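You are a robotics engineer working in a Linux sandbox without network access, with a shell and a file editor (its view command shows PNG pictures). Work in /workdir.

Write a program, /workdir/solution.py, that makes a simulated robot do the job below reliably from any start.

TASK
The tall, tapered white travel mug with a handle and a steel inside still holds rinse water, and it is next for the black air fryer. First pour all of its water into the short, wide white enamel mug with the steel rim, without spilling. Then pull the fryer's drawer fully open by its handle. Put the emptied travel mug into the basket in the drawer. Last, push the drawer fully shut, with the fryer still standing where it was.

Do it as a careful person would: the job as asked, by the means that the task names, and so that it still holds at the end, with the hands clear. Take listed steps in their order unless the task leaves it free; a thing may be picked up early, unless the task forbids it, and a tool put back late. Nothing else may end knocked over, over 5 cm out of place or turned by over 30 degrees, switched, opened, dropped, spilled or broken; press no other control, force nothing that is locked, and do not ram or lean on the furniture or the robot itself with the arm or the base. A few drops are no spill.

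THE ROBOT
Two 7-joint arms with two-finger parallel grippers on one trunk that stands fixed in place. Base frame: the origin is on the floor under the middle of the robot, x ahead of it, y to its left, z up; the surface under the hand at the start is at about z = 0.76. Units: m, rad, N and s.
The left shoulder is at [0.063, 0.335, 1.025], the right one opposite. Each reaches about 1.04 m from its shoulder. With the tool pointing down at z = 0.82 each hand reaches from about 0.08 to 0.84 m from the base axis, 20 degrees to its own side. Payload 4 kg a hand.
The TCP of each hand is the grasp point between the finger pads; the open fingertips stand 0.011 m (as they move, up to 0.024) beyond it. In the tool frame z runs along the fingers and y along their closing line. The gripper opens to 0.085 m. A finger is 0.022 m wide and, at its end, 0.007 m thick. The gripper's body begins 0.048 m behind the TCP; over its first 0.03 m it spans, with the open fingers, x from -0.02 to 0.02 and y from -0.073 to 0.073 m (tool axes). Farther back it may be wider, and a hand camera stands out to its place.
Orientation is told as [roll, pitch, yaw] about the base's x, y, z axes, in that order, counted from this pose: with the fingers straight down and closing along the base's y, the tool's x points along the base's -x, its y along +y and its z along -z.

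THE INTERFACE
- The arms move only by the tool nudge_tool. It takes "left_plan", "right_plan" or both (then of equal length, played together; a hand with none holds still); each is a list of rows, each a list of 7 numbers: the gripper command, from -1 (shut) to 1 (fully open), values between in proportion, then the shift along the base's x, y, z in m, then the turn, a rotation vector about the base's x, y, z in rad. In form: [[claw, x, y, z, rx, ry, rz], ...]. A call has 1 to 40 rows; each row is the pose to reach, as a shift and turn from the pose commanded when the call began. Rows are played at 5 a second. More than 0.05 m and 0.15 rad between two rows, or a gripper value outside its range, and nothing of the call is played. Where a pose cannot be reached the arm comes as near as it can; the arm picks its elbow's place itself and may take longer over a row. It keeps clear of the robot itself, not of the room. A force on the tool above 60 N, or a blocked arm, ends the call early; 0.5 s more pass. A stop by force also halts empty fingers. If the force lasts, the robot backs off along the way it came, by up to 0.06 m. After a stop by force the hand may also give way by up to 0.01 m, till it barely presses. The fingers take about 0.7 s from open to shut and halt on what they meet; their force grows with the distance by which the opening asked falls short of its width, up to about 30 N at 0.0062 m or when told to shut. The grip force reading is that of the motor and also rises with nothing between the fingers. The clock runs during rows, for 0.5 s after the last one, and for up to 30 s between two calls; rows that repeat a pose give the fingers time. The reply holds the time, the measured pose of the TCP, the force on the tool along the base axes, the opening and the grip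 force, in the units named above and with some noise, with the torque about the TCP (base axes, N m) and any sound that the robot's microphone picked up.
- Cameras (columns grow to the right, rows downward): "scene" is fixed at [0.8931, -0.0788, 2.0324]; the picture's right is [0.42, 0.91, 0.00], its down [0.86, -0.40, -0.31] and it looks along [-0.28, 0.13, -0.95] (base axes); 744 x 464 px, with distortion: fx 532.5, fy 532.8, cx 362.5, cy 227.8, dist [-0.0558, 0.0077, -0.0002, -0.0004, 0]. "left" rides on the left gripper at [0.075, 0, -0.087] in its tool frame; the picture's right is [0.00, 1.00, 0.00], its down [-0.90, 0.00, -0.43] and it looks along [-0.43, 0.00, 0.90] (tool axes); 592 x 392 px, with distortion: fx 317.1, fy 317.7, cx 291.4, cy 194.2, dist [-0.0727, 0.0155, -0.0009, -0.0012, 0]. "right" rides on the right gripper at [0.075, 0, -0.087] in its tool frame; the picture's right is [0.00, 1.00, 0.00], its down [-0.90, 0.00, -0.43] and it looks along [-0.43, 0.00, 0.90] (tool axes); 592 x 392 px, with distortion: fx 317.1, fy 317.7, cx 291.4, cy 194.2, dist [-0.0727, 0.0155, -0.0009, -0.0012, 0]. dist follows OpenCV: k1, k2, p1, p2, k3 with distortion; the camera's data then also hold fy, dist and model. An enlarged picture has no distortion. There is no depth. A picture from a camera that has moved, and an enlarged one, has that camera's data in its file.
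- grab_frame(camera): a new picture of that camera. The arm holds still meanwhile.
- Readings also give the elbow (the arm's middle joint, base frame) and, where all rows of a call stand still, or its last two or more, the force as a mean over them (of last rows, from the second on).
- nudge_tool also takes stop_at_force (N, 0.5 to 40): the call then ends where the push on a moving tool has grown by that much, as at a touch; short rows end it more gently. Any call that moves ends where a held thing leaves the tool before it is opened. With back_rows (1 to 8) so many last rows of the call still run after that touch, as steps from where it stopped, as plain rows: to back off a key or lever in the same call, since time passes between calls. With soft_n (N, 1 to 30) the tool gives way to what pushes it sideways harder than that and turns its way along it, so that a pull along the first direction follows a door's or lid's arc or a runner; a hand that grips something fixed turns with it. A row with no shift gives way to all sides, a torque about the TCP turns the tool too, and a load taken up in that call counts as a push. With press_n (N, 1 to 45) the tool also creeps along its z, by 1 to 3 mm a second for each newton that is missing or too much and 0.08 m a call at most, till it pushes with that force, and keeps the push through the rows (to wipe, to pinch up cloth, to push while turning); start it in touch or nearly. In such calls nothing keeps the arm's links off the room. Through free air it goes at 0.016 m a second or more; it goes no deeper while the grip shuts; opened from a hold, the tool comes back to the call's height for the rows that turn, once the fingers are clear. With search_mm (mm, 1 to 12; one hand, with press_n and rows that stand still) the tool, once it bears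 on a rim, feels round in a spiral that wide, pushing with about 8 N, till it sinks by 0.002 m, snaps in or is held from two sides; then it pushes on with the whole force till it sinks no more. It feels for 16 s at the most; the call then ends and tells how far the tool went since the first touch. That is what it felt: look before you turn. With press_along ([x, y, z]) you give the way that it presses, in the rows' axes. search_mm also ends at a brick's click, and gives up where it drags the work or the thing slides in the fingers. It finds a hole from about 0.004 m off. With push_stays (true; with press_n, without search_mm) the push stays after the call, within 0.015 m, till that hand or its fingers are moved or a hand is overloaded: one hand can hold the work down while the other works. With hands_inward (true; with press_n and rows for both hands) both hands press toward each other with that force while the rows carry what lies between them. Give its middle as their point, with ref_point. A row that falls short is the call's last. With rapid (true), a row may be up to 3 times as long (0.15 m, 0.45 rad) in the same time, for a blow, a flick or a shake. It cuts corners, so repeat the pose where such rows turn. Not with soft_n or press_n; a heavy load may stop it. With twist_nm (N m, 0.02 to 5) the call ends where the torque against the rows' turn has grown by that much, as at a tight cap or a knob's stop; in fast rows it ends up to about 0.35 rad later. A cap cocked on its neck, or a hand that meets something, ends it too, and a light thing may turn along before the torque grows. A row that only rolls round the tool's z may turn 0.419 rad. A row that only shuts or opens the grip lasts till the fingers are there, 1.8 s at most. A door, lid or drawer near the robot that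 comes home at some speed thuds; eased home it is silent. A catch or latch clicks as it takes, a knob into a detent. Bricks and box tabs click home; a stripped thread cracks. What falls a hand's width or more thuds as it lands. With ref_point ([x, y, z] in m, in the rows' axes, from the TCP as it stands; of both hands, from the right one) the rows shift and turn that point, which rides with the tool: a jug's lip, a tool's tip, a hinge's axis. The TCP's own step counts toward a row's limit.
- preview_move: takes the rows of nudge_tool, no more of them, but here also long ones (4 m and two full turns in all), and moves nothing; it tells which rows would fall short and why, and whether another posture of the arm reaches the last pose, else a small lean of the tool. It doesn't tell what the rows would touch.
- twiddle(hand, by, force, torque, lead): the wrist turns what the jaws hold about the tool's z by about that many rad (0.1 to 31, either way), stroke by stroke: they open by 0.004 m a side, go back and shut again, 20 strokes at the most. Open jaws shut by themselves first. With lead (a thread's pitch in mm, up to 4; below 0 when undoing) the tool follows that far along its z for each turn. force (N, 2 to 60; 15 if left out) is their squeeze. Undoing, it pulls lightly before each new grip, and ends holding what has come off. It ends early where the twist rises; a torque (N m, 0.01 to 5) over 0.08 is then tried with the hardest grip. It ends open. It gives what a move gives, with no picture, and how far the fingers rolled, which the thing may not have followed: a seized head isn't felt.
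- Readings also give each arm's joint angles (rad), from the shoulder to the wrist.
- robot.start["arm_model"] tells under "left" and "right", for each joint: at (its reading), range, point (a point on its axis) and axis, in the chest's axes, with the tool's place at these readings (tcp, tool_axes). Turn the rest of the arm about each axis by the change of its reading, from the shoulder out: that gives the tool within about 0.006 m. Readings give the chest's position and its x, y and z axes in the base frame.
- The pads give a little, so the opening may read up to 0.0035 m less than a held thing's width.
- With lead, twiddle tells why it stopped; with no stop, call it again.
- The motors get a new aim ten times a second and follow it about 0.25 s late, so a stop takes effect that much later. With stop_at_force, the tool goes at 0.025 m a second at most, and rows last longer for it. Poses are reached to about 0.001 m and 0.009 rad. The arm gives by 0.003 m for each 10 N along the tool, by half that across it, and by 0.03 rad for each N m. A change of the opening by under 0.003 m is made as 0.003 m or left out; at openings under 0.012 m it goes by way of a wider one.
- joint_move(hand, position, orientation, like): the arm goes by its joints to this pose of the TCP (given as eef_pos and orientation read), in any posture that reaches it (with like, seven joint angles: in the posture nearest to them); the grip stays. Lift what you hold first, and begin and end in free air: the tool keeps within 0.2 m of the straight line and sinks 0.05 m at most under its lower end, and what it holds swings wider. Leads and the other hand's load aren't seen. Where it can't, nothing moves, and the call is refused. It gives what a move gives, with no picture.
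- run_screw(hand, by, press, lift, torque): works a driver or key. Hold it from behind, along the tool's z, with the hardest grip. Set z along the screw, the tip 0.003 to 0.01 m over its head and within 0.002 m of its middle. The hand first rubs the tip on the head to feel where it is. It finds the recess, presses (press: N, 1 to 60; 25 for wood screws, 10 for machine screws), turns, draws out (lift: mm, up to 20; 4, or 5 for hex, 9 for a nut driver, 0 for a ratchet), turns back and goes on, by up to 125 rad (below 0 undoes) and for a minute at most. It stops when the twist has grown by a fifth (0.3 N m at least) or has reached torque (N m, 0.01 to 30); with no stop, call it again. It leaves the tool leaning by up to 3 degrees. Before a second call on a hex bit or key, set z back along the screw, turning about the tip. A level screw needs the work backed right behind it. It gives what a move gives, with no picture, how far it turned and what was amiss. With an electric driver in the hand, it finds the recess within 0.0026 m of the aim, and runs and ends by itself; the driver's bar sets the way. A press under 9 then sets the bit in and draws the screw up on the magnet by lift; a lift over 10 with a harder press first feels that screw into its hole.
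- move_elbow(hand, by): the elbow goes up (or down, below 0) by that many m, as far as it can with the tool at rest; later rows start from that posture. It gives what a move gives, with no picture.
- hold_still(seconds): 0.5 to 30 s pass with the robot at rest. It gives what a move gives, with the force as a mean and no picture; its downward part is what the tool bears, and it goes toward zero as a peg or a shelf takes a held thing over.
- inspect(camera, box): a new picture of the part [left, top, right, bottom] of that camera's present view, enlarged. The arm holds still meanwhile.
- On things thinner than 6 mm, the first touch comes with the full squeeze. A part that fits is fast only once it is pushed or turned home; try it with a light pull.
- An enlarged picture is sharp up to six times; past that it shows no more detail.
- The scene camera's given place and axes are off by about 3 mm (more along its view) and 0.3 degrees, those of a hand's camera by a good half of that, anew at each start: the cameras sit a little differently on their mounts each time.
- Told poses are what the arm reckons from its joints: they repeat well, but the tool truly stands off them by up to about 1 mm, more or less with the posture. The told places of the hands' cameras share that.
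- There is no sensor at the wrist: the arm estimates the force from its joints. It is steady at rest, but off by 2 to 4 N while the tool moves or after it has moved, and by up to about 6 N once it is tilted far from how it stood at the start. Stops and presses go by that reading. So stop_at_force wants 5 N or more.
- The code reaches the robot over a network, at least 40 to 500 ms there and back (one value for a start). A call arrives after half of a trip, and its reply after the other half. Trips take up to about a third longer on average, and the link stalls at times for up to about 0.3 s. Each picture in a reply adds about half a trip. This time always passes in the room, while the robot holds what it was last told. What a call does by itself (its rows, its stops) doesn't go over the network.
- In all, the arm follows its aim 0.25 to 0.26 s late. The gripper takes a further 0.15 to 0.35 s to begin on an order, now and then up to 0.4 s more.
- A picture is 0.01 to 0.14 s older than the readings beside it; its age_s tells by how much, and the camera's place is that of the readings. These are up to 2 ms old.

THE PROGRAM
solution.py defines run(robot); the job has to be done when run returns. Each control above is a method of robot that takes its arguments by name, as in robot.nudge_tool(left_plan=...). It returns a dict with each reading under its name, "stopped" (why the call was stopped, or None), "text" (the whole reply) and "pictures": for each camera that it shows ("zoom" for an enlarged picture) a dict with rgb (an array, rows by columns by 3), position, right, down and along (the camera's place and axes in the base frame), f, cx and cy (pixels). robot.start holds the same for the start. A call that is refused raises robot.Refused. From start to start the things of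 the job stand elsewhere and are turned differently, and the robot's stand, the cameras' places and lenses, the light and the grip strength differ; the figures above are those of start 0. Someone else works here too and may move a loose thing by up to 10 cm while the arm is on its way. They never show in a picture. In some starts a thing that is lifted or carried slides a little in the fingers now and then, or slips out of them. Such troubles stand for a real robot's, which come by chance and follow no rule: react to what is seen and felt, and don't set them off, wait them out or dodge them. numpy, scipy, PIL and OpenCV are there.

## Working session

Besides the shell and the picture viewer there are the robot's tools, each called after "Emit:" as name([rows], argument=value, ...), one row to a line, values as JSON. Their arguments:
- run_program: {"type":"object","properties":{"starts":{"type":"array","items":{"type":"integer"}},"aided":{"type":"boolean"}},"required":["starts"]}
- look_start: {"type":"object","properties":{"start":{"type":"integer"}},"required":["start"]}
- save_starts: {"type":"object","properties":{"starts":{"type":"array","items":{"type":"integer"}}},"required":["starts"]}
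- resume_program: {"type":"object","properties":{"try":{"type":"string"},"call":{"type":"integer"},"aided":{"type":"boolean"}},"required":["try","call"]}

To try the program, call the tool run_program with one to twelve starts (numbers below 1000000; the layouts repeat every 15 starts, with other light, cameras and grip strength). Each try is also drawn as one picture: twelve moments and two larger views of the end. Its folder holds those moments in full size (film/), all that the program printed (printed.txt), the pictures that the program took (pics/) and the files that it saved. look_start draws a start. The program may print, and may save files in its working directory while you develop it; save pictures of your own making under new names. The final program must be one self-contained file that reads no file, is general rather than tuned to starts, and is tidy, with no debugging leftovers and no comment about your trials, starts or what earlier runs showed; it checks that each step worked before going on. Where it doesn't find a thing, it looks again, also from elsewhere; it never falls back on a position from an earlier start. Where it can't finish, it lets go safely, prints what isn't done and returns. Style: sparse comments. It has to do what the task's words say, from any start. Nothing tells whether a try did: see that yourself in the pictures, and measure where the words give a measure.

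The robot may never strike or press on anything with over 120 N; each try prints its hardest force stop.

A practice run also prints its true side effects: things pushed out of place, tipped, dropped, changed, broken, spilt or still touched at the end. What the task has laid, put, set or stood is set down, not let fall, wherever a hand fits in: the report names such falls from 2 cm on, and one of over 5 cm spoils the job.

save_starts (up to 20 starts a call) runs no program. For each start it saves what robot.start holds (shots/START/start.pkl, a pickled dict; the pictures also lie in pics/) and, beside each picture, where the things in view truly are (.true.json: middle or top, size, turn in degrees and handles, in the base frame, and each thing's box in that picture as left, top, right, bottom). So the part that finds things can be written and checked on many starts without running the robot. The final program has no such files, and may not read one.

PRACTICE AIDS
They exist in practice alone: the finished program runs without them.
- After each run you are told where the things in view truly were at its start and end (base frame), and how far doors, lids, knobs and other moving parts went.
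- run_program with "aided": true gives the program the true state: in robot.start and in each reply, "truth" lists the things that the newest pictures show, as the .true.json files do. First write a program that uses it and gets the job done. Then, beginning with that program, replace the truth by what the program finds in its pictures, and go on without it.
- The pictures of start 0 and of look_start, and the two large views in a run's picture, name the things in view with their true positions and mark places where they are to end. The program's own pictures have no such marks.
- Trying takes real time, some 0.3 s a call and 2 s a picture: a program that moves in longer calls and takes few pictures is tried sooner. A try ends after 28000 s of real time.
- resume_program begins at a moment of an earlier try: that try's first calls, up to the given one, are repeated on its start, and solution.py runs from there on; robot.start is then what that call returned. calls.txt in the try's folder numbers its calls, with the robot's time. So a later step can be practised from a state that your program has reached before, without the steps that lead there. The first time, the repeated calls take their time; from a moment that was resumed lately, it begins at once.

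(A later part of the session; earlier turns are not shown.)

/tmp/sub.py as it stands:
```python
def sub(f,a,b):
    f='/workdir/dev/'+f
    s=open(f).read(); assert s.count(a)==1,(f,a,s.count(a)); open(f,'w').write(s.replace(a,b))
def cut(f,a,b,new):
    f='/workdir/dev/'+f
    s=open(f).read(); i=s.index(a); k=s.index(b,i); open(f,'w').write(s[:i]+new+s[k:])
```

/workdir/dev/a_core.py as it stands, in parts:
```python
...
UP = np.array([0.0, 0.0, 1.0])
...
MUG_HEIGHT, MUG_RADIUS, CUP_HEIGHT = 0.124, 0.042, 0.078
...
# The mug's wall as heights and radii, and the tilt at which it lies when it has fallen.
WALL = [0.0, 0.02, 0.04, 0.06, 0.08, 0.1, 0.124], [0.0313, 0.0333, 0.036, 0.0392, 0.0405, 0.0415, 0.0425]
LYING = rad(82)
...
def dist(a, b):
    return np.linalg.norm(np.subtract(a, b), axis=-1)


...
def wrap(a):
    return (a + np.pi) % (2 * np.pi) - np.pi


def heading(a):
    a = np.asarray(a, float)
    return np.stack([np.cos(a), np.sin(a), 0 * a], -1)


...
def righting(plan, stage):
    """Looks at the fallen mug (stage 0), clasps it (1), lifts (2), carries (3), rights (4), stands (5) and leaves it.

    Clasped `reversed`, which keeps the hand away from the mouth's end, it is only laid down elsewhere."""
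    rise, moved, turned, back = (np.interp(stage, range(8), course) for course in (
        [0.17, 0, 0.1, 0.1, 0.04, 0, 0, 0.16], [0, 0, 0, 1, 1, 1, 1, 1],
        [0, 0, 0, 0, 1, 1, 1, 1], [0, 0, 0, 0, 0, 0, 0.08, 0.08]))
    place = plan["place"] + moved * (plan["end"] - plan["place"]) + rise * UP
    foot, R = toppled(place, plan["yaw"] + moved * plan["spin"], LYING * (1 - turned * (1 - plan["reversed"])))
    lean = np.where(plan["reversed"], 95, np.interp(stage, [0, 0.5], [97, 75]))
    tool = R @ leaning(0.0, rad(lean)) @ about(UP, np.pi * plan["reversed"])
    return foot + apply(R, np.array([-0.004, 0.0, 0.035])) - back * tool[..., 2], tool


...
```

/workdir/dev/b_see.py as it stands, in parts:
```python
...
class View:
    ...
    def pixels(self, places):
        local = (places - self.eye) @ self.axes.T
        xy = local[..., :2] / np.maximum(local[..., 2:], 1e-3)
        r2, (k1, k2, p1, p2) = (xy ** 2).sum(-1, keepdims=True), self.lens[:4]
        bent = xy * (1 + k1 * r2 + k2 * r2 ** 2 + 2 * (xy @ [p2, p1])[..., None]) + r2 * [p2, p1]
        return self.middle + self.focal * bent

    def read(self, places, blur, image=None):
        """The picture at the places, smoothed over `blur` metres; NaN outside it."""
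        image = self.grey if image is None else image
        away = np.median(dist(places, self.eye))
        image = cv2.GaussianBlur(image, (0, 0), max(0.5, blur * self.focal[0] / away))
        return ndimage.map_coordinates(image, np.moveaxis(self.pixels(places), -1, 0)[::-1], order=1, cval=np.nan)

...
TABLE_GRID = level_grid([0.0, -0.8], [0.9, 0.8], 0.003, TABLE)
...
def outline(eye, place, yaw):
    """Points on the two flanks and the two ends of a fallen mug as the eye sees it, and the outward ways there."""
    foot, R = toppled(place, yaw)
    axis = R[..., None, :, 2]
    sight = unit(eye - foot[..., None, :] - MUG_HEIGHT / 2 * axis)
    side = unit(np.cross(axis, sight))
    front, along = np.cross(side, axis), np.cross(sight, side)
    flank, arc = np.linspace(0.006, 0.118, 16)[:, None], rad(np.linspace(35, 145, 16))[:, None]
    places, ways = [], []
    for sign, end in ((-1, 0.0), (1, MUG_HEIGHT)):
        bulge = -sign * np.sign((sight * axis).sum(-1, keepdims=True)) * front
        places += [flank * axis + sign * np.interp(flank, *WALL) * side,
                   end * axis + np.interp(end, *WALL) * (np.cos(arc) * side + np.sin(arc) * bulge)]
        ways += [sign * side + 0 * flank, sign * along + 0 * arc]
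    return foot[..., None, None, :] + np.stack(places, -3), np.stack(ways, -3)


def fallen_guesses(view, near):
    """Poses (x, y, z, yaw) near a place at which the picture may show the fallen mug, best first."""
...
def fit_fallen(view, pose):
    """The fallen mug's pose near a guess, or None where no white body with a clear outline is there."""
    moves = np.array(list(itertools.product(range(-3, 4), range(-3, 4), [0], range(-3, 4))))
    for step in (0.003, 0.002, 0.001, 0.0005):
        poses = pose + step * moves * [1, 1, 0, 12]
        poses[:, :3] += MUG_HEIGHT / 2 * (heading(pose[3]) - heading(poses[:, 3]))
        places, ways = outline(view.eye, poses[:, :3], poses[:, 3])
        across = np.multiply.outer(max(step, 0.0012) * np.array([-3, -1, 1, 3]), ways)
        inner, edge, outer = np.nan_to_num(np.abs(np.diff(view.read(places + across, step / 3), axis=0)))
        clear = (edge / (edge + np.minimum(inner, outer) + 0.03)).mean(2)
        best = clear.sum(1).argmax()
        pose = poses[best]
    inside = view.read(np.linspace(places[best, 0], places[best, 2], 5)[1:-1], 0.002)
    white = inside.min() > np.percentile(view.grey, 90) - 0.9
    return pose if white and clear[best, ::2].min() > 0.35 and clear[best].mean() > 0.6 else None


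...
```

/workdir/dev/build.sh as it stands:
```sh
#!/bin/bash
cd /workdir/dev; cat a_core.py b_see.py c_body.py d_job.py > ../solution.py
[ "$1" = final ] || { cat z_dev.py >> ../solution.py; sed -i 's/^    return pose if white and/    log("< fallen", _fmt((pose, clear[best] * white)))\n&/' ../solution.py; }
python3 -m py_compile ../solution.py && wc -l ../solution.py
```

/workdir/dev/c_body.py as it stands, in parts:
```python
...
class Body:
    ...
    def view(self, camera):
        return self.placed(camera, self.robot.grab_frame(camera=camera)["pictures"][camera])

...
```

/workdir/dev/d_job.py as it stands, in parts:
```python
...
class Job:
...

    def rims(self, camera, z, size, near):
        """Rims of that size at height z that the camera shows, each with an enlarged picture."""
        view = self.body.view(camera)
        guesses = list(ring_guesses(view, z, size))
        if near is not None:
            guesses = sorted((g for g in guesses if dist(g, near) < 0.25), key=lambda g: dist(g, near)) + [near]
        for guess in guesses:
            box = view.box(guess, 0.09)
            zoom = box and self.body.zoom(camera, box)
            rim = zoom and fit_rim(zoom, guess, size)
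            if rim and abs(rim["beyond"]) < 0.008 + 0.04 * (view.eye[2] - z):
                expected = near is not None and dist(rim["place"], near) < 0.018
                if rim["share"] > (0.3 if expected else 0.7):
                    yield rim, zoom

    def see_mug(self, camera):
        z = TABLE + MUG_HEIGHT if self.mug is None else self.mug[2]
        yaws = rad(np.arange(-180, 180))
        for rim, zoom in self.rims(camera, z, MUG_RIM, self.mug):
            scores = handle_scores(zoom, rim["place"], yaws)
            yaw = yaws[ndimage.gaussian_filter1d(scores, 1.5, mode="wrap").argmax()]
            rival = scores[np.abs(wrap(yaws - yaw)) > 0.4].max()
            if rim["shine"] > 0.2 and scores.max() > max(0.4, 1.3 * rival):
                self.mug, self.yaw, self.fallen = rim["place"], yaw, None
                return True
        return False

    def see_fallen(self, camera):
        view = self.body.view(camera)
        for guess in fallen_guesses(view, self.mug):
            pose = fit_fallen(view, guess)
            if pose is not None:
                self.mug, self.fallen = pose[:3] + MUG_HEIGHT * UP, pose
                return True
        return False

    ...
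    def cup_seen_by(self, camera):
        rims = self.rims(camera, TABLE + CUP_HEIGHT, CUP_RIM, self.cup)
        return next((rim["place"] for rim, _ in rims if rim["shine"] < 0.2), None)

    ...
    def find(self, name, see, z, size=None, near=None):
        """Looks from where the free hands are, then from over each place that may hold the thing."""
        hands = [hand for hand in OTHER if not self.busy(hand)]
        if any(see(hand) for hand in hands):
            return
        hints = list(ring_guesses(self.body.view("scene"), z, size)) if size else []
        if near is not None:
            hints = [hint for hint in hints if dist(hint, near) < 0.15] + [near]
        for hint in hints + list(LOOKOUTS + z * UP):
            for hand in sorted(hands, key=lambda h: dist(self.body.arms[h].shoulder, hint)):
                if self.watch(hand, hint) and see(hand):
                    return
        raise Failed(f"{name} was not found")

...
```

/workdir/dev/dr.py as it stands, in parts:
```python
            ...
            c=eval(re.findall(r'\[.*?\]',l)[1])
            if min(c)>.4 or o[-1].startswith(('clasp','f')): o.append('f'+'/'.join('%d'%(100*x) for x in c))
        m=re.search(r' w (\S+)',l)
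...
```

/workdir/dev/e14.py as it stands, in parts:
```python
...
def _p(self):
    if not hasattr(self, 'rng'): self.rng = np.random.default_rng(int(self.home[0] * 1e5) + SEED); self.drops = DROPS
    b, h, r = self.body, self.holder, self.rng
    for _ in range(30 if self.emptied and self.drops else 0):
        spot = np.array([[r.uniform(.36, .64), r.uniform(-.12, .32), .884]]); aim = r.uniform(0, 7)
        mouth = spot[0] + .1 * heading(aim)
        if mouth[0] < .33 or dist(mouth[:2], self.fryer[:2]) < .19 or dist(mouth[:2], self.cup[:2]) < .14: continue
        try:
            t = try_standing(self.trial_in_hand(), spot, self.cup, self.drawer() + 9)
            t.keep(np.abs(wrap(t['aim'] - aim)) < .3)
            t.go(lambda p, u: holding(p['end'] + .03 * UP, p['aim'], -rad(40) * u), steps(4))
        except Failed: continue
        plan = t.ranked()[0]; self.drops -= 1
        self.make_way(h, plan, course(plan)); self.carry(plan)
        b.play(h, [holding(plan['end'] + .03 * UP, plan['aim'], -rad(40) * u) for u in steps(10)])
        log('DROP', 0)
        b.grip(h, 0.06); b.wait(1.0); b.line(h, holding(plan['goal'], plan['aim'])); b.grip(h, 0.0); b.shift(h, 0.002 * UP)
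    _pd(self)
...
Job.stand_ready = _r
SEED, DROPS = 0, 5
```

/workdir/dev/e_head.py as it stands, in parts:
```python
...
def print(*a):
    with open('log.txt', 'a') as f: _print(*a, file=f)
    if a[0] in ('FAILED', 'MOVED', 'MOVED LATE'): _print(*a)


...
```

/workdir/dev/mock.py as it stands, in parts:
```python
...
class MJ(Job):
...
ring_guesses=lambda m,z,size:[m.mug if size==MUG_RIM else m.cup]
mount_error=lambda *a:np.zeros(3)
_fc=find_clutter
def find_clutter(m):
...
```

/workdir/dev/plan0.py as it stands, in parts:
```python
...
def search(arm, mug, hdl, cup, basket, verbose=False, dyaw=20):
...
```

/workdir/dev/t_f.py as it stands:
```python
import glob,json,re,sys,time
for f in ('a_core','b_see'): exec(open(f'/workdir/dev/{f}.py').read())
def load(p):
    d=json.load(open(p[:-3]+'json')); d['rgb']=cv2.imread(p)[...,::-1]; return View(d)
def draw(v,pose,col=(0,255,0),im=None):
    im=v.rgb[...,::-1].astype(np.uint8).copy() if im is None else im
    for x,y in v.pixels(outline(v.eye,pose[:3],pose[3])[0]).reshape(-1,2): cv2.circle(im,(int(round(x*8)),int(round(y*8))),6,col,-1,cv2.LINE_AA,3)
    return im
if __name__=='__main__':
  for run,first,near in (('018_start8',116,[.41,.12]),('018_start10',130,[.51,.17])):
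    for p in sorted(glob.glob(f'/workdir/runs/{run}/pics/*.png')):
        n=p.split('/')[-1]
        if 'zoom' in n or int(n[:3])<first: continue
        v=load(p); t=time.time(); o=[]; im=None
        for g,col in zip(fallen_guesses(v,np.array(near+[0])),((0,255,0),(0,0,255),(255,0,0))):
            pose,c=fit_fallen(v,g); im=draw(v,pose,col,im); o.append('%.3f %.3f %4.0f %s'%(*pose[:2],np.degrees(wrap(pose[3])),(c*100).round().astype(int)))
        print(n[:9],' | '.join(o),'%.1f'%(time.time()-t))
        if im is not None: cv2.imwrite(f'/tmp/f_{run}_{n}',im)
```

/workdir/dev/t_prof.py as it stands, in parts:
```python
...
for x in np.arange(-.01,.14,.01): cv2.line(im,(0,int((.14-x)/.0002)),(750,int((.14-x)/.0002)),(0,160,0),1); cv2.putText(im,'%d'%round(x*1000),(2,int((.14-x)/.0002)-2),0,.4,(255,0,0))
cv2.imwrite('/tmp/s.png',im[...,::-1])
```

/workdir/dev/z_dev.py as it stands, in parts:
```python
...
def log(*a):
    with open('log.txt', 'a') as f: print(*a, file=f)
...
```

```bash
cd /workdir; awk '/> stand_anew/{f=1} f' runs/027_start6/log.txt | grep -v 'fallen.*\[0.0, 0.0, 0.0, 0.0\]' | grep -v 'insp\|route\|< watch\|joint' | head -70 | sed 's/(e \[.*//' | cut -c1-170
```

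```text
> stand_anew
> fetch
< plan {room=1.000 cost=0.000 stand=0.000 yaw=-1.815 hover=0.180 swivel=0 flip=0.000 score=1.000} 0.0s
< plan {room=1.000 cost=0.000 stand=0.000 yaw=-1.815 hover=0.180 swivel=0 flip=0.000 score=1.000} 0.0s
< plan {room=1.000 cost=0.000 stand=0.000 yaw=-1.815 hover=0.180 swivel=0 flip=0.000 score=1.000} 0.0s
> watch right
< plan {room=0.600 cost=0.523 around=240 slant=15 away=0.500 roll=180 swivel=0 flip=0.000 score=0.077} 0.0s
  # 104 173.7 nudge left [0.4998, 0.4375, 1.0828] F [-3.0, 0.0, -0.8] w 0.0484  
> come_down left
  # 107 grab left ((t [0.3888, -0.012, 0.884] -1.815 0) 
< fit {place=[0.3868, -0.014, 0.884] beyond=-0.002 share=0.992 shine=0.515} 0.0s
< handle -1.815 0.90/0.11 0.0s
  # 109 185.8 nudge left [0.4, 0.041, 0.9172] F [0.0, 0.2, -0.6] w 0.0484  
  # 110 grab left ((t [0.393, -0.0974, 0.884] -1.920 0) 
< fit None 0.0s
< come_down False 0.2s
  # 112 187.2 nudge left [0.4002, 0.0409, 0.9176] F [0.1, 0.2, -0.5] w 0.0484  
  # 113 189.4 nudge left [0.3999, 0.0405, 1.0265] F [-1.2, -0.5, -1.4] w 0.0484  
  # 114 grab left ((t [0.393, -0.0974, 0.884] -1.920 0) 
< fit None 0.0s
> find the travel mug
  # 116 grab left ((t [0.393, -0.0974, 0.884] -1.920 0) 
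< fit None 0.0s
  # 118 grab left ((t [0.393, -0.0974, 0.884] -1.920 0) 
< fallen ([0.3653, 0.1513, 0.76, 6.0017] [0.13760000467300415, 0.6335999965667725, 0.1143999993801117, 0.8442999720573425])
< fallen ([0.2512, 0.2339, 0.76, 4.9011] [0.6868000030517578, 0.6093999743461609, 0.9124000072479248, 0.1932000070810318])
< find None 1.0s
< fetch False 1.5s
< stand_anew None 1.5s
> stand_up
  # 119 grab scene ((t [0.393, -0.0974, 0.884] -1.920 0) 
< plan {yaw=4.901 room=0.318 cost=0.115 reversed=0.000 spin=-15 swivel=60 flip=0.000 spot=0.000 score=0.203} 0.0s
< plan {yaw=4.901 room=0.472 cost=0.136 reversed=0.000 spin=195 swivel=0 flip=0.000 spot=3.000 score=0.335} 0.0s
> watch left
< plan {room=0.600 cost=0.434 around=140 slant=15 away=0.500 roll=180 swivel=0 flip=0.000 score=0.166} 0.0s
  # 122 197.3 nudge right [0.4854, -0.4383, 1.144] F [0.7, 1.1, 1.6] w 0.0852  
> clasp right
  # 131 grab right ((t [0.393, -0.0974, 0.884] -1.920 0) 
< fallen ([0.2819, 0.3901, 0.76, 4.8231] [0.30869999527931213, 0.5228000283241272, 0.8834999799728394, 0.17489999532699585])
< clasp False 1.2s
  # 132 217.9 nudge right [0.258, 0.2007, 0.9698] F [0.4, 0.2, 0.7] w 0.0852  
  # 133 220.1 nudge right [0.2568, 0.2006, 0.9698] F [-0.2, 1.6, 0.9] w 0.0852  
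> find the travel mug
  # 134 grab left ((t [0.393, -0.0974, 0.884] -1.920 0) 
< fit {place=[0.1988, 0.3508, 0.884] beyond=0.086 share=0.475 shine=-0.179} 0.0s
< fit None 0.0s
  # 137 grab left ((t [0.393, -0.0974, 0.884] -1.920 0) 
  # 138 grab right ((t [0.393, -0.0974, 0.884] -1.920 0) 
< fit None 0.0s
  # 140 grab right ((t [0.393, -0.0974, 0.884] -1.920 0) 
< fallen ([0.2793, 0.3884, 0.76, 4.8411] [0.2718000113964081, 0.5702999830245972, 0.8813999891281128, 0.14499999582767487])
  # 141 grab scene ((t [0.393, -0.0974, 0.884] -1.920 0) 
> watch left
< plan {room=0.600 cost=0.670 around=280 slant=57 away=0.380 roll=180 swivel=0 flip=0.000 score=-0.070} 0.0s
  # 144 grab left ((t [0.393, -0.0974, 0.884] -1.920 0) 
< fit None 0.0s
  # 146 grab left ((t [0.393, -0.0974, 0.884] -1.920 0) 
< fallen ([0.4065, -0.1121, 0.76, 1.8195] [0.42969998717308044, 0.36570000648498535, 0.6251000165939331, 0.22059999406337738])
< fallen ([0.0929, 0.3759, 0.76, 4.2488] [0.8652999997138977, 0.3163999915122986, 0.2987000048160553, 0.3086000084877014])
< fallen ([0.4028, -0.1756, 0.76, 1.6935] [0.6126999855041504, 0.30149999260902405, 0.37720000743865967, 0.4629000127315521])
> watch right
< plan {room=0.600 cost=0.373 around=100 slant=30 away=0.380 roll=180 swivel=0 flip=0.000 score=0.227} 0.0s
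  # 149 grab right ((t [0.393, -0.0974, 0.884] -1.920 0) 
< fit None 0.0s
  # 151 grab right ((t [0.393, -0.0974, 0.884] -1.920 0) 
< fallen ([-0.0885, 0.024, 0.76, 1.6155] [0.1979999989271164, 0.7210999727249146, 0.8878999948501587, 0.2685000002384186])
< fallen ([0.3658, 0.5153, 0.76, 4.6464] [0.803600013256073, 0.5950999855995178, 0.15029999613761902, 0.0940999984741211])
< fallen ([0.2222, 0.3413, 0.76, 1.6755] [0.49540001153945923, 0.41679999232292175, 0.6930000185966492, 0.17720000445842743])
< fallen ([0.3926, 0.4936, 0.76, 3.1929] [0.16439999639987946, 0.6693999767303467, 0.508899986743927, 0.17190000414848328])
> watch right
```

```bash
cd /workdir/dev; export OMP_NUM_THREADS=1; cat > mkset.py <<'E'
import pickle,os
exec(open('t_f.py').read().split('if __name__')[0])
from multiprocessing import Pool
items=[]
for d in sorted(sum((glob.glob('/workdir/runs/'+p) for p in sys.argv[1:]),[])):
    G=[l for l in open(d+'/log.txt') if re.match(r'\s*# \d+ grab',l)]
    P=[p for p in sorted(glob.glob(d+'/pics/*.png'),key=lambda p:int(p.split('/')[-1].split('_')[0])) if 'zoom' not in p and '/000_' not in p]
    assert len(G)==len(P),(d,len(G),len(P))
    last=None; seen=set(); T=[]
    for l in G:
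        m=re.search(r'\(t \[(\S+), (\S+), (\S+)\] (\S+) (\d+)\)',l)
        if m: last=[float(x) for x in m.groups()]
        T.append(last)
    for l,p,t in zip(G,P,T):
        cam=l.split()[3]; assert cam in p
        if cam=='scene' or t is None or (t[4]<60 and t[2]>.89): continue
        key=tuple(np.round(json.load(open(p[:-3]+'json'))['position'],2))+tuple(np.round(t[:2],2))
        if key in seen: continue
        seen.add(key); items.append((p,t))
def one(it):
    p,t=it; v=load(p); return p,t,fallen_guesses(v,np.array(t[:3])+[.05,-.04,0])
R=Pool(2).map(one,items); pickle.dump(R,open('/tmp/fset.pkl','wb')); print(len(R),sum(r[1][4]>60 for r in R))
E
time python3 mkset.py 018_start8 018_start10 025_start7 026_start3 '027_start*'
```

```text
192 81
real	1m21.437s
user	1m55.018s
sys	0m41.313s
```

```bash
cd /workdir/dev; export OMP_NUM_THREADS=1; cat > t_f2.py <<'E'
import pickle
exec(open('t_f.py').read().split('if __name__')[0])
from multiprocessing import Pool
R=pickle.load(open('/tmp/fset.pkl','rb'))
V=int(sys.argv[1])
def fit(view,pose):
    moves = np.array(list(itertools.product(range(-3, 4), range(-3, 4), [0], range(-3, 4))))
    for step in (0.003, 0.002, 0.001, 0.0005):
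        poses = pose + step * moves * [1, 1, 0, 12]
        poses[:, :3] += MUG_HEIGHT / 2 * (heading(pose[3]) - heading(poses[:, 3]))
        places, ways = outline(view.eye, poses[:, :3], poses[:, 3])
        across = np.multiply.outer(max(step, 0.0012) * np.array([-3, -1, 1, 3]), ways)
        d=np.nan_to_num(np.diff(view.read(places + across, step / 3), axis=0))
        if V==0:
            inner, edge, outer = np.abs(d); clear = (edge / (edge + np.minimum(inner, outer) + 0.03)).mean(2)
        if V==1:
            e=d[1]-np.median(d,0)
            m=np.abs(ndimage.uniform_filter1d(e,5,axis=2)); b=ndimage.uniform_filter1d(np.abs(e),5,axis=2)
            clear=(m/(2*b-m+0.02)).mean(2)
        if V==2:
            s=ndimage.uniform_filter1d(d,3,axis=3); inner,edge,outer=np.abs(s)
            rough=ndimage.uniform_filter1d(np.abs(d[1]-s[1]),3,axis=2)
            clear=(edge**2/(edge**2+np.minimum(inner,outer)**2*2+rough**2*4+0.025**2)).mean(2)
        if V==3:
            s=ndimage.uniform_filter1d(d,5,axis=3); inner,edge,outer=s**2
            busy=ndimage.uniform_filter1d(d[1]**2,5,axis=2)
            clear=(edge/(busy+np.minimum(inner,outer)*3+0.02**2)).mean(2)
        best = np.sqrt(clear.clip(0)).sum(1).argmax() if V else clear.sum(1).argmax()
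        pose = poses[best]
    inside = view.read(np.linspace(places[best, 0], places[best, 2], 7)[1:-1], 0.002)
    return pose, clear[best], inside.min()-np.percentile(view.grey, 90), np.median(np.abs(np.diff(inside,axis=1)),0).max()
def one(r):
    p,t,G=r; v=load(p); o=[]
    for g in G:
        pose,c,w,rough=fit(v,g); mid=pose[:2]+.0614*heading(pose[3])[:2]
        ok=t[4]>60 and dist(mid,t[:2])<.012 and abs(abs(np.degrees(wrap(pose[3]-t[3]+np.pi)))-85)<5.5
        o.append((p,ok,pose,c,w,rough,dist(mid,t[:2]) if t[4]>60 else 9))
    return o
O=sum(Pool(2).map(one,R),[]); pickle.dump(O,open(f'/tmp/fres{V}.pkl','wb'))
O=[o for o in O if o[4]>-.9]
for name,sc in (('mean',lambda c:c.mean()),('geo',lambda c:np.prod(c)**.25)):
    T={}
    for o in O:
        if o[1]: T[o[0]]=max(T.get(o[0],0),sc(o[3]))
    F=sorted([(sc(o[3]),o[6]) for o in O if not o[1] and not(o[0] in T and T[o[0]]>sc(o[3]))])[::-1]
    print(V,name,'true',len(T),np.percentile(list(T.values()),[0,10,25,50,75]).round(2),'false',' '.join('%.2f%s'%(s,'*' if d<.03 else '') for s,d in F[:12]))
E
for v in 0 1 2 3; do python3 t_f2.py $v; done
```

```text
0 mean true 35 [0.52 0.57 0.61 0.67 0.72] false 0.61 0.60 0.59 0.57 0.57 0.57 0.57 0.56 0.56 0.56 0.55 0.55
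0 geo true 35 [0.46 0.5  0.58 0.64 0.71] false 0.57 0.55 0.54 0.54 0.53 0.53 0.53 0.53 0.53 0.52 0.52 0.52
1 mean true 36 [0.47 0.56 0.59 0.68 0.74] false 0.68 0.64 0.63 0.61 0.59 0.59 0.58 0.58 0.58 0.57 0.57 0.57
1 geo true 36 [0.38 0.48 0.56 0.65 0.72] false 0.65 0.63 0.59 0.58 0.58 0.56 0.56 0.55 0.55 0.55 0.54 0.54
2 mean true 36 [0.47 0.59 0.66 0.72 0.77] false 0.56 0.55 0.55 0.55* 0.54 0.52* 0.52 0.51 0.51 0.50 0.50 0.50
2 geo true 36 [0.33 0.45 0.61 0.67 0.77] false 0.51* 0.48 0.47 0.46* 0.45 0.45 0.45 0.44 0.44 0.43 0.43 0.43
3 mean true 36 [0.48 0.6  0.65 0.73 0.78] false 0.54 0.51 0.50 0.50 0.49 0.49* 0.49 0.48 0.48* 0.48 0.48 0.47
3 geo true 36 [0.36 0.42 0.61 0.7  0.77] false 0.47* 0.45 0.44 0.43 0.43 0.43* 0.43 0.42 0.41 0.41 0.41 0.41
```

```bash
cd /workdir/dev; cat > /tmp/v.py <<'E'
import pickle
exec(open('/workdir/dev/t_f.py').read().split('if __name__')[0])
O=pickle.load(open('/tmp/fres3.pkl','rb')); T={}
for o in O:
    if o[1] and (o[0] not in T or np.prod(o[3])>np.prod(T[o[0]][3])): T[o[0]]=o
L=sorted(T.values(),key=lambda o:np.prod(o[3])); ims=[]
for o in [o for o in L if o[4]>-.9][:12]:
    v=load(o[0]); im=draw(v,o[2]); c=v.pixels(o[2][:3]+.06*heading(o[2][3])+.04*UP).astype(int)
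    im=cv2.copyMakeBorder(im,150,150,150,150,0)[c[1]:c[1]+300,c[0]:c[0]+300].copy()
    cv2.putText(im,'%.2f %s'%(np.prod(o[3])**.25,(o[3]*100).astype(int)),(3,15),0,.5,(0,0,255),1); ims.append(im)
cv2.imwrite('/tmp/s.png',np.vstack([np.hstack(ims[:6]),np.hstack(ims[6:])]))
print([ (round(float(o[4]),2)) for o in L])
E
python3 /tmp/v.py
```

```text
[nan, nan, nan, nan, nan, -0.14, nan, -0.25, -0.14, -0.24, -0.33, -1.73, -0.25, -0.19, -0.47, -0.14, -0.33, -0.2, -0.4, -0.17, -0.1, -0.24, -0.04, -0.16, -0.48, -0.09, -0.22, -0.21, -0.38, -0.17, -0.5, -0.34, -0.15, -0.12, -0.2, -0.2, -0.22, -0.16, -0.15, -0.15, -0.08, -0.16, -0.37]
```

View /tmp/s.png

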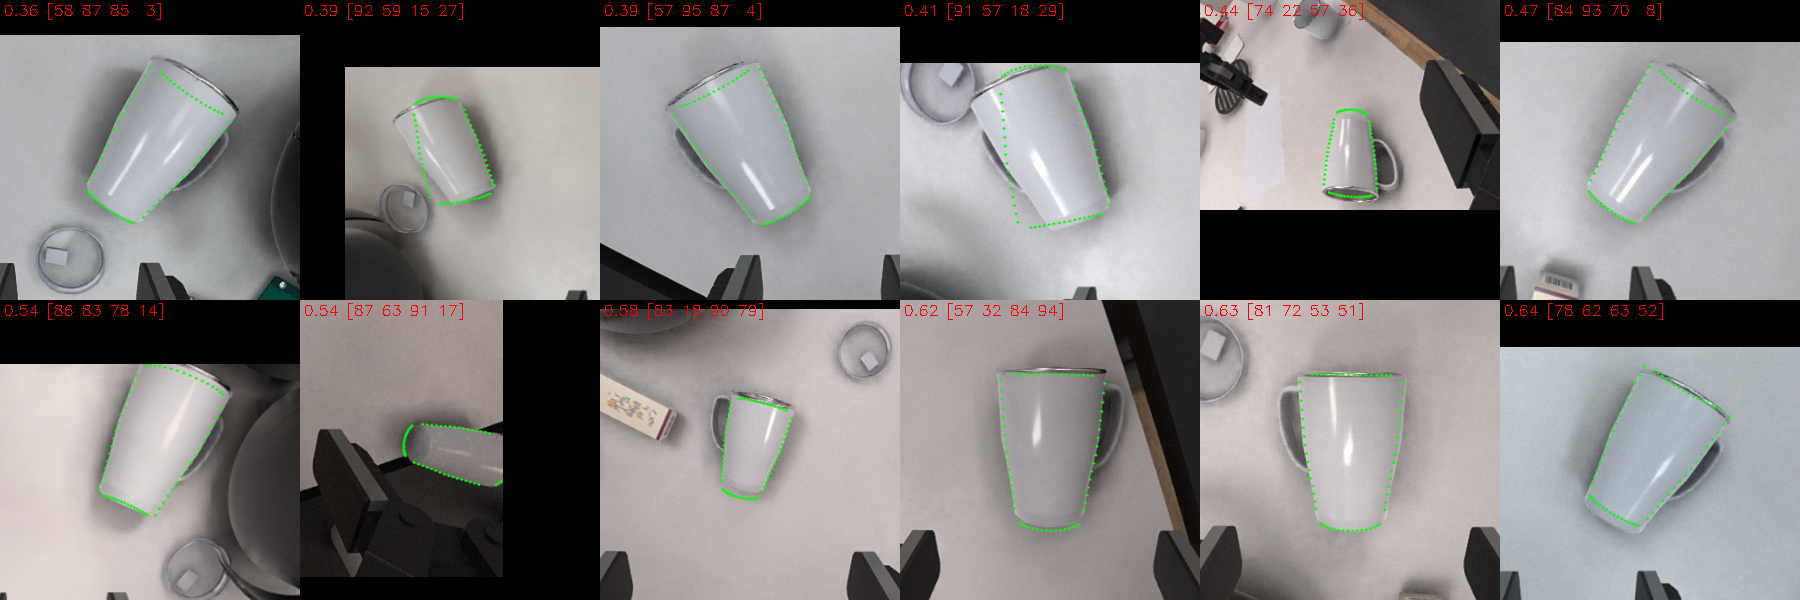

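```bash
cd /workdir/dev; export OMP_NUM_THREADS=1
python3 - <<'E'
exec(open('/tmp/sub.py').read())
sub('b_see.py','''        bulge = -sign * np.sign((sight * axis).sum(-1, keepdims=True)) * front''','''        bulge = -sign * np.sign(((eye - foot)[..., None, :] * axis).sum(-1, keepdims=True) - end) * front''')
sub('t_f2.py','for step in (0.003, 0.002, 0.001, 0.0005):','for step in eval(sys.argv[2]):')
E
python3 t_f2.py 3 '(.003,.002,.001,.0005)';  python3 t_f2.py 3 '(.005,.003,.0015,.0007)'; python3 t_f2.py 3 '(.004,.004,.002,.001,.0005)'; python3 /tmp/v.py
```

```text
3 mean true 36 [0.48 0.63 0.69 0.73 0.78] false 0.50 0.50 0.50 0.49* 0.49 0.48 0.48* 0.48 0.47 0.47 0.46 0.46
3 geo true 36 [0.39 0.56 0.66 0.71 0.77] false 0.47* 0.45 0.44 0.43 0.43 0.43* 0.43 0.42 0.42 0.42 0.42 0.41
3 mean true 34 [0.55 0.66 0.7  0.74 0.78] false 0.55* 0.53 0.51 0.51 0.50 0.50 0.49 0.49* 0.49 0.48 0.48 0.48
3 geo true 34 [0.49 0.59 0.68 0.72 0.78] false 0.53* 0.48 0.45 0.43 0.43 0.43 0.43 0.43 0.43* 0.42 0.42 0.42
3 mean true 35 [0.45 0.64 0.69 0.74 0.78] false 0.57* 0.55* 0.54 0.51 0.50 0.50 0.49 0.49 0.49 0.48 0.47 0.47
3 geo true 35 [0.38 0.56 0.66 0.71 0.77] false 0.53* 0.52* 0.45 0.44 0.43 0.43 0.43 0.43 0.43 0.42 0.42 0.42
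[nan, nan, nan, nan, nan, nan, -0.27, -0.24, -0.75, -1.73, -0.47, -0.14, -0.18, -0.21, -0.2, -0.32, -0.1, -0.17, -0.24, -0.16, -0.13, -0.09, -0.22, -0.38, -0.04, -0.15, -0.5, -0.17, -0.14, -0.17, -0.25, -0.15, -0.2, -0.15, -0.15, -0.2, -0.14, -0.22, -0.16, -0.08, -0.34, -0.37]
```

View /tmp/s.png

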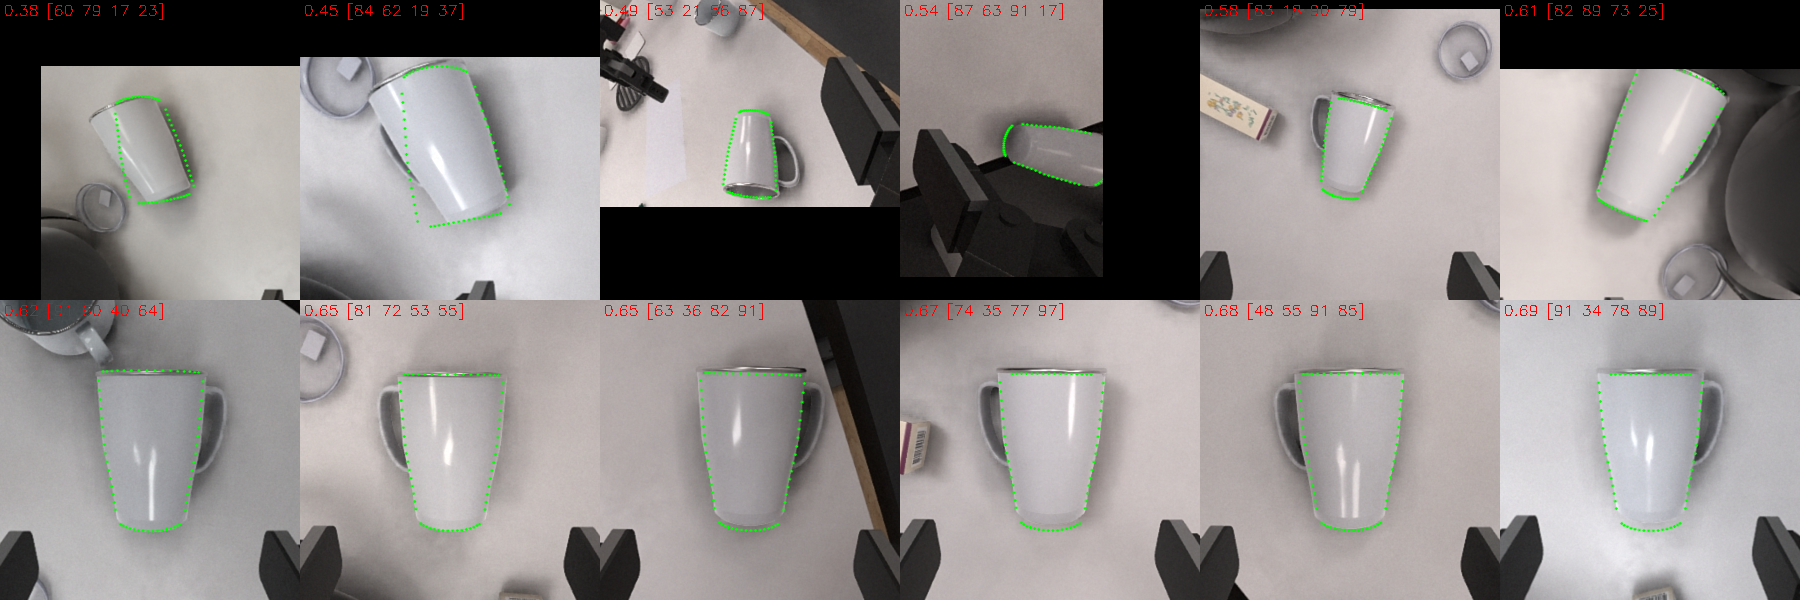

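```bash
cd /workdir/dev; export OMP_NUM_THREADS=1
python3 - <<'E'
exec(open('/tmp/sub.py').read())
sub('a_core.py','[0.0313, 0.0333, 0.036, 0.0392, 0.0405, 0.0415, 0.0425]','[0.0315, 0.0339, 0.0366, 0.0397, 0.041, 0.042, 0.043]')
sub('a_core.py','[-0.004, 0.0, 0.035]','[-0.004, 0.0, 0.032]')
sub('b_see.py','((-1, 0.0), (1, MUG_HEIGHT))','((-1, 0.001), (1, 0.122))')
sub('b_see.py','''        inner, edge, outer = np.nan_to_num(np.abs(np.diff(view.read(places + across, step / 3), axis=0)))
        clear = (edge / (edge + np.minimum(inner, outer) + 0.03)).mean(2)
        best = clear.sum(1).argmax()
''','''        slopes = np.nan_to_num(np.diff(view.read(places + across, step / 3), axis=0))
        inner, edge, outer = ndimage.uniform_filter1d(slopes, 5, axis=3) ** 2
        busy = ndimage.uniform_filter1d(slopes[1] ** 2, 5, axis=2) + 3 * np.minimum(inner, outer)
        clear = (edge / (busy + 0.02 ** 2)).mean(2)
        best = np.sqrt(clear).sum(1).argmax()
''')
sub('b_see.py','clear[best, ::2].min() > 0.35 and clear[best].mean() > 0.6','clear[best].prod() > 0.55 ** 4')
f='d_job.py'
sub(f,'self.mug, self.fallen = pose[:3] + MUG_HEIGHT * UP, pose','self.fallen = pose')
sub(f,'def rims(self, camera, z, size, near):','def rims(self, camera, z, size, near, within):')
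sub(f,'dist(g, near) < 0.25)','dist(g, near) < within)')
sub(f,'MUG_RIM, self.mug):\n            scores','MUG_RIM, self.mug, 0.5):\n            scores')
sub(f,'CUP_RIM, self.cup)\n        return next','CUP_RIM, self.cup, 0.25)\n        return next')
sub(f,'''            hints = [hint for hint in hints if dist(hint, near) < 0.15] + [near]''','''            hints = sorted(hints + [near], key=lambda hint: 0.15 if hint is near else dist(hint, near))''')
sub('mock.py',"mount_error=lambda","bare_table=lambda m:_bare(m)\nmount_error=lambda")
cut('mock.py','_fc=find_clutter','Job=MJ;','''def _bare(m):
    t=TABLE_GRID[...,:2]; o=m.off[:2]
    return ~((t[...,0]<.245+o[0])|(dist(t,o+[.64,.04])<.05)|(t[...,0]>.68+o[0])|(t[...,1]>.5+o[1])|(dist(t,m.mug[:2])<.08)|(dist(t,m.cup[:2])<.08))
''')
E
sed -i 's/^SEED, DROPS = 0, 5/SEED, DROPS = 1, 6/; s/-rad(40)/-rad(45)/g; s/b.grip(h, 0.06)/b.grip(h, 0.075)/' e14.py; ./build.sh; cat e14.py >> ../solution.py; sed -n '/def find(self/,/was not found/p' d_job.py
```

```text
1364 ../solution.py
    def find(self, name, see, z, size=None, near=None):
        """Looks from where the free hands are, then from over each place that may hold the thing."""
        hands = [hand for hand in OTHER if not self.busy(hand)]
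        if any(see(hand) for hand in hands):
            return
        hints = list(ring_guesses(self.body.view("scene"), z, size)) if size else []
        if near is not None:
            hints = sorted(hints + [near], key=lambda hint: 0.15 if hint is near else dist(hint, near))
        for hint in hints + list(LOOKOUTS + z * UP):
            for hand in sorted(hands, key=lambda h: dist(self.body.arms[h].shoulder, hint)):
                if self.watch(hand, hint) and see(hand):
                    return
        raise Failed(f"{name} was not found")
```

Emit:
run_program(starts=[6,5,12], aided=true)

```text
start 6: the program ran to its end; ended at 675 s after 542 calls; force stops 0; side effects: none; picture: runs/028_start6/film.png
truly, at the start (base frame, m): travel mug middle [0.472, 0.116, 0.822], turned 129.0 degrees; enamel mug middle [0.294, -0.285, 0.799], turned 9.0 degrees; air fryer drawer middle [0.853, 0.206, 0.864], slid to 0.0 (shut 0.0, open 0.235)
truly, at the end (base frame, m): travel mug middle [0.631, 0.258, 0.83], turned -129.0 degrees; enamel mug middle [0.294, -0.285, 0.799], turned 9.0 degrees; air fryer drawer middle [0.853, 0.206, 0.864], slid to 0.0 (shut 0.0, open 0.235); air fryer timer dial middle [0.847, 0.192, 1.045], turned to 0.0 degrees (shut 0.0, open 300.0); air fryer temperature dial middle [0.869, 0.239, 1.066], turned to 0.0 degrees (shut 0.0, open 240.0); button guard middle [0.82, 0.13, 0.956], slid to 0.0 (shut 0.0, open 0.022); basket release button middle [0.821, 0.131, 0.95], slid to -0.0 (shut 0.0, open 0.005); air fryer middle [0.886, 0.28, 0.912], turned -113.0 degrees; tumbler lid middle [0.642, 0.038, 0.768], turned -70.0 degrees; green silicone wrap hasp middle [0.807, 0.059, 0.774], turned to 128.0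 degrees (shut 0.0, open -80.0); green silicone wrap latch bar middle [0.807, 0.061, 0.764], turned 95.0 degrees; transfer sheet box middle [0.755, 0.445, 0.783], turned 42.0 degrees; tape drum middle [0.697, 0.55, 0.825], turned to -0.0 degrees (shut 0.0, open 360.0); narrow heat tape roll middle [0.695, 0.552, 0.824], turned 43.0 degrees; green silicone wrap middle [0.816, -0.051, 0.762], its own corners [[0.88, -0.151, 0.766], [0.864, 0.058, 0.766], [0.752, 0.049, 0.766], [0.769, -0.16, 0.766]], 100% lying open; tape dispenser middle [0.684, 0.538, 0.801], turned 43.0 degrees
truly, parts that move: air fryer drawer slides from 0 (shut) to 235 (open) mm: 0 at the start, 0 to 0 on the way, 0 at the end; button guard slides from 0 (shut) to 22 (open) mm: 0 at the start, 0 to 0 on the way, 0 at the end; basket release button slides from 0 (shut) to 5 (open) mm: -0 at the start, -0 to -0 on the way, -0 at the end; air fryer timer dial turns from 0 (shut) to 300 (open) degrees: 0 at the start, 0 to 0 on the way, 0 at the end; air fryer temperature dial turns from 0 (shut) to 240 (open) degrees: 0 at the start, 0 to 0 on the way, 0 at the end; green silicone wrap hasp turns from 0 (shut) to -80 (open) degrees: 128 at the start, 128 to 128 on the way, 128 at the end; teal silicone wrap hasp turns from 0 (shut) to -80 (open) degrees: 124 at the start, 124 to 124 on the way, 124 at the end; tape drum turns from 0 (shut) to 360 (open) degrees: -0 at the start, -0 to -0 on the way, -0 at the end
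Stopped: the travel mug was not found. Not done: opening the drawer, putting the mug in the basket, shutting the drawer.

start 5: the program ran to its end; ended at 149 s after 122 calls; force stops 0; side effects: none; picture: runs/028_start5/film.png
truly, at the start (base frame, m): travel mug middle [0.321, 0.002, 0.822], turned -85.0 degrees; enamel mug middle [0.415, -0.366, 0.799], turned -95.0 degrees; air fryer drawer middle [0.803, 0.156, 0.864], slid to 0.0 (shut 0.0, open 0.235)
truly, at the end (base frame, m): travel mug middle [0.358, 0.002, 0.792], turned 131.0 degrees; enamel mug middle [0.415, -0.366, 0.799], turned -95.0 degrees; air fryer drawer middle [0.803, 0.156, 0.864], slid to 0.0 (shut 0.0, open 0.235); button guard middle [0.77, 0.08, 0.956], slid to 0.0 (shut 0.0, open 0.022); basket release button middle [0.771, 0.081, 0.95], slid to -0.0 (shut 0.0, open 0.005); tumbler transfer paper middle [0.366, -0.701, 0.836], its own corners [[0.38, -0.733, 0.76], [0.402, -0.7, 0.763], [0.405, -0.706, 0.913], [0.379, -0.733, 0.909]], 3% lying open; air fryer timer dial middle [0.797, 0.142, 1.045], turned to 0.0 degrees (shut 0.0, open 300.0); steel tumbler middle [0.361, -0.698, 0.826], turned -82.0 degrees; tumbler lid middle [0.592, -0.012, 0.768], turned -70.0 degrees; butcher paper sheet middle [0.59, -0.316, 0.76], its own corners [[0.572, -0.167, 0.76], [0.47, -0.407, 0.761], [0.608, -0.465, 0.761], [0.71, -0.226, 0.76]], 100% lying open; air fryer temperature dial middle [0.819, 0.189, 1.066], turned to 0.0 degrees (shut 0.0, open 240.0)
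truly, parts that move: air fryer drawer slides from 0 (shut) to 235 (open) mm: 0 at the start, 0 to 0 on the way, 0 at the end; button guard slides from 0 (shut) to 22 (open) mm: 0 at the start, 0 to 0 on the way, 0 at the end; basket release button slides from 0 (shut) to 5 (open) mm: -0 at the start, -0 to -0 on the way, -0 at the end; air fryer timer dial turns from 0 (shut) to 300 (open) degrees: 0 at the start, 0 to 0 on the way, 0 at the end; air fryer temperature dial turns from 0 (shut) to 240 (open) degrees: 0 at the start, 0 to 0 on the way, 0 at the end; green silicone wrap hasp turns from 0 (shut) to -80 (open) degrees: 128 at the start, 128 to 128 on the way, 128 at the end; tape drum turns from 0 (shut) to 360 (open) degrees: -0 at the start, -0 to -0 on the way, -0 at the end; teal silicone wrap hasp turns from 0 (shut) to -80 (open) degrees: 124 at the start, 124 to 124 on the way, 124 at the end
Stopped: the other arm found no place out of the way. Not done: opening the drawer, putting the mug in the basket, shutting the drawer.

start 12: the program ran to its end; ended at 146 s after 85 calls; force stops 0; side effects: tumbler/cap was pushed out of place; picture: runs/028_start12/film.png
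truly, at the start (base frame, m): travel mug middle [0.404, -0.025, 0.822], turned 110.0 degrees; enamel mug middle [0.403, -0.224, 0.799], turned 160.0 degrees; air fryer drawer middle [0.803, 0.206, 0.864], slid to 0.0 (shut 0.0, open 0.235)
truly, at the end (base frame, m): travel mug middle [0.397, 0.028, 0.792], turned -160.0 degrees; enamel mug middle [0.403, -0.224, 0.799], turned 160.0 degrees; air fryer drawer middle [0.803, 0.206, 0.864], slid to 0.0 (shut 0.0, open 0.235); tumbler lid middle [0.556, 0.117, 0.768], turned -70.0 degrees; butcher paper sheet middle [0.59, -0.266, 0.76], its own corners [[0.572, -0.117, 0.76], [0.47, -0.357, 0.761], [0.608, -0.415, 0.761], [0.71, -0.176, 0.76]], 100% lying open; green silicone wrap middle [0.766, -0.051, 0.762], its own corners [[0.83, -0.151, 0.766], [0.814, 0.058, 0.766], [0.702, 0.049, 0.766], [0.719, -0.16, 0.766]], 100% lying open; button guard middle [0.77, 0.13, 0.956], slid to 0.0 (shut 0.0, open 0.022); green silicone wrap hasp middle [0.757, 0.059, 0.774], turned to 128.0 degrees (shut 0.0, open -80.0); basket release button middle [0.771, 0.131, 0.95], slid to -0.0 (shut 0.0, open 0.005); green silicone wrap latch bar middle [0.757, 0.061, 0.764], turned 95.0 degrees; green silicone wrap hook bar middle [0.775, -0.166, 0.764], turned 95.0 degrees; tape drum middle [0.647, 0.55, 0.825], turned to -0.0 degrees (shut 0.0, open 360.0); narrow heat tape roll middle [0.645, 0.552, 0.824], turned 43.0 degrees; air fryer temperature dial middle [0.819, 0.239, 1.066], turned to 0.0 degrees (shut 0.0, open 240.0); tape dispenser middle [0.634, 0.538, 0.801], turned 43.0 degrees; heat tape piece middle [0.839, -0.13, 0.76], turned -42.0 degrees
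truly, parts that move: air fryer drawer slides from 0 (shut) to 235 (open) mm: 0 at the start, 0 to 0 on the way, 0 at the end; button guard slides from 0 (shut) to 22 (open) mm: 0 at the start, 0 to 0 on the way, 0 at the end; air fryer timer dial turns from 0 (shut) to 300 (open) degrees: 0 at the start, 0 to 0 on the way, 0 at the end; basket release button slides from 0 (shut) to 5 (open) mm: -0 at the start, -0 to -0 on the way, -0 at the end; air fryer temperature dial turns from 0 (shut) to 240 (open) degrees: 0 at the start, 0 to 0 on the way, 0 at the end; green silicone wrap hasp turns from 0 (shut) to -80 (open) degrees: 128 at the start, 128 to 128 on the way, 128 at the end; teal silicone wrap hasp turns from 0 (shut) to -80 (open) degrees: 124 at the start, 124 to 124 on the way, 124 at the end; tape drum turns from 0 (shut) to 360 (open) degrees: -0 at the start, -0 to -0 on the way, -0 at the end
Stopped: the fallen travel mug could not be stood up. Not done: opening the drawer, putting the mug in the basket, shutting the drawer.
```

```bash
cd /workdir; sed -i "s/if min(c)>.4 or o\[-1\].startswith(('clasp','f')):/if c[0]*c[1]*c[2]*c[3]>.45**4:/" dev/dr.py; python3 dev/dr.py 028 | sed 's/:the force on the tool /F/g; s/stand_anew //g'
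```

```text
== 028_start12
w w [0.44 -0.27 0.985 t1] [0.45 -0.29 0.957 t37] [0.44 -0.27 0.985 t1] open_drawer 
DROP 0.00 [0.54 -0.01 0.854 t82] w f83/90/92/87 stand_up {r0.61 rev1} {r0.89 rev0} w clasp right f75/75/83/87 True(0.0752) #84:the held thing left th stand_up FAILED the fallen travel mug could not be stood up open_drawer FAILED the fallen travel mug could not be stood up let_go
== 028_start5
w [0.32 0.02 0.895 t3] [0.32 0.02 0.981 t3] w [0.42 -0.40 0.982 t3] [0.43 -0.43 0.955 t37] [0.42 -0.40 0.983 t2] open_drawer w #40:the held thing left th [0.37 -0.01 0.854 t82] w f59/28/92/49 w f51/25/64/58 w f59/52/29/47 w w w w w w f67/53/88/88 stand_up {r0.48 rev0} {r0.82 rev0} w stand_up FAILED the other arm found no place out of the way open_drawer FAILED the other arm found no place out of the way let_go
== 028_start6
w [0.48 0.10 0.900 t1] [0.48 0.10 0.984 t0] w [0.29 -0.34 0.984 t1] [0.29 -0.36 0.957 t38] [0.29 -0.34 0.984 t0] open_drawer 
DROP 0.00 [0.41 -0.18 0.854 t82] w f88/77/94/58 stand_up {r0.93 rev0} clasp right f74/81/87/82 True(0.0748) #95F [0.43 0.06 0.884 t0] w w [0.43 0.06 0.900 t1] 
DROP 0.00 FAILED the left hand lost its hold [0.64 0.27 0.892 t58] w w w w w w w w w w w w w f83/49/47/55 stand_up {r0.76 rev0} clasp left False(0.0852) w f49/30/44/68 w w w w w w w w w w w w f74/50/57/57 stand_up {r0.68 rev0} clasp left False(0.0852) w f48/30/44/74 w w w f91/30/78/28 w w w w w f92/26/78/26 w w w w f55/54/74/52 stand_up {r0.73 rev0} w clasp left False(0.0852) w f57/35/32/66 w w w w w w w w w w w w w w w w w find FAILED the travel mug was not found stand_up FAILED the travel mug was not found open_drawer FAILED the travel mug was not found let_go
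```

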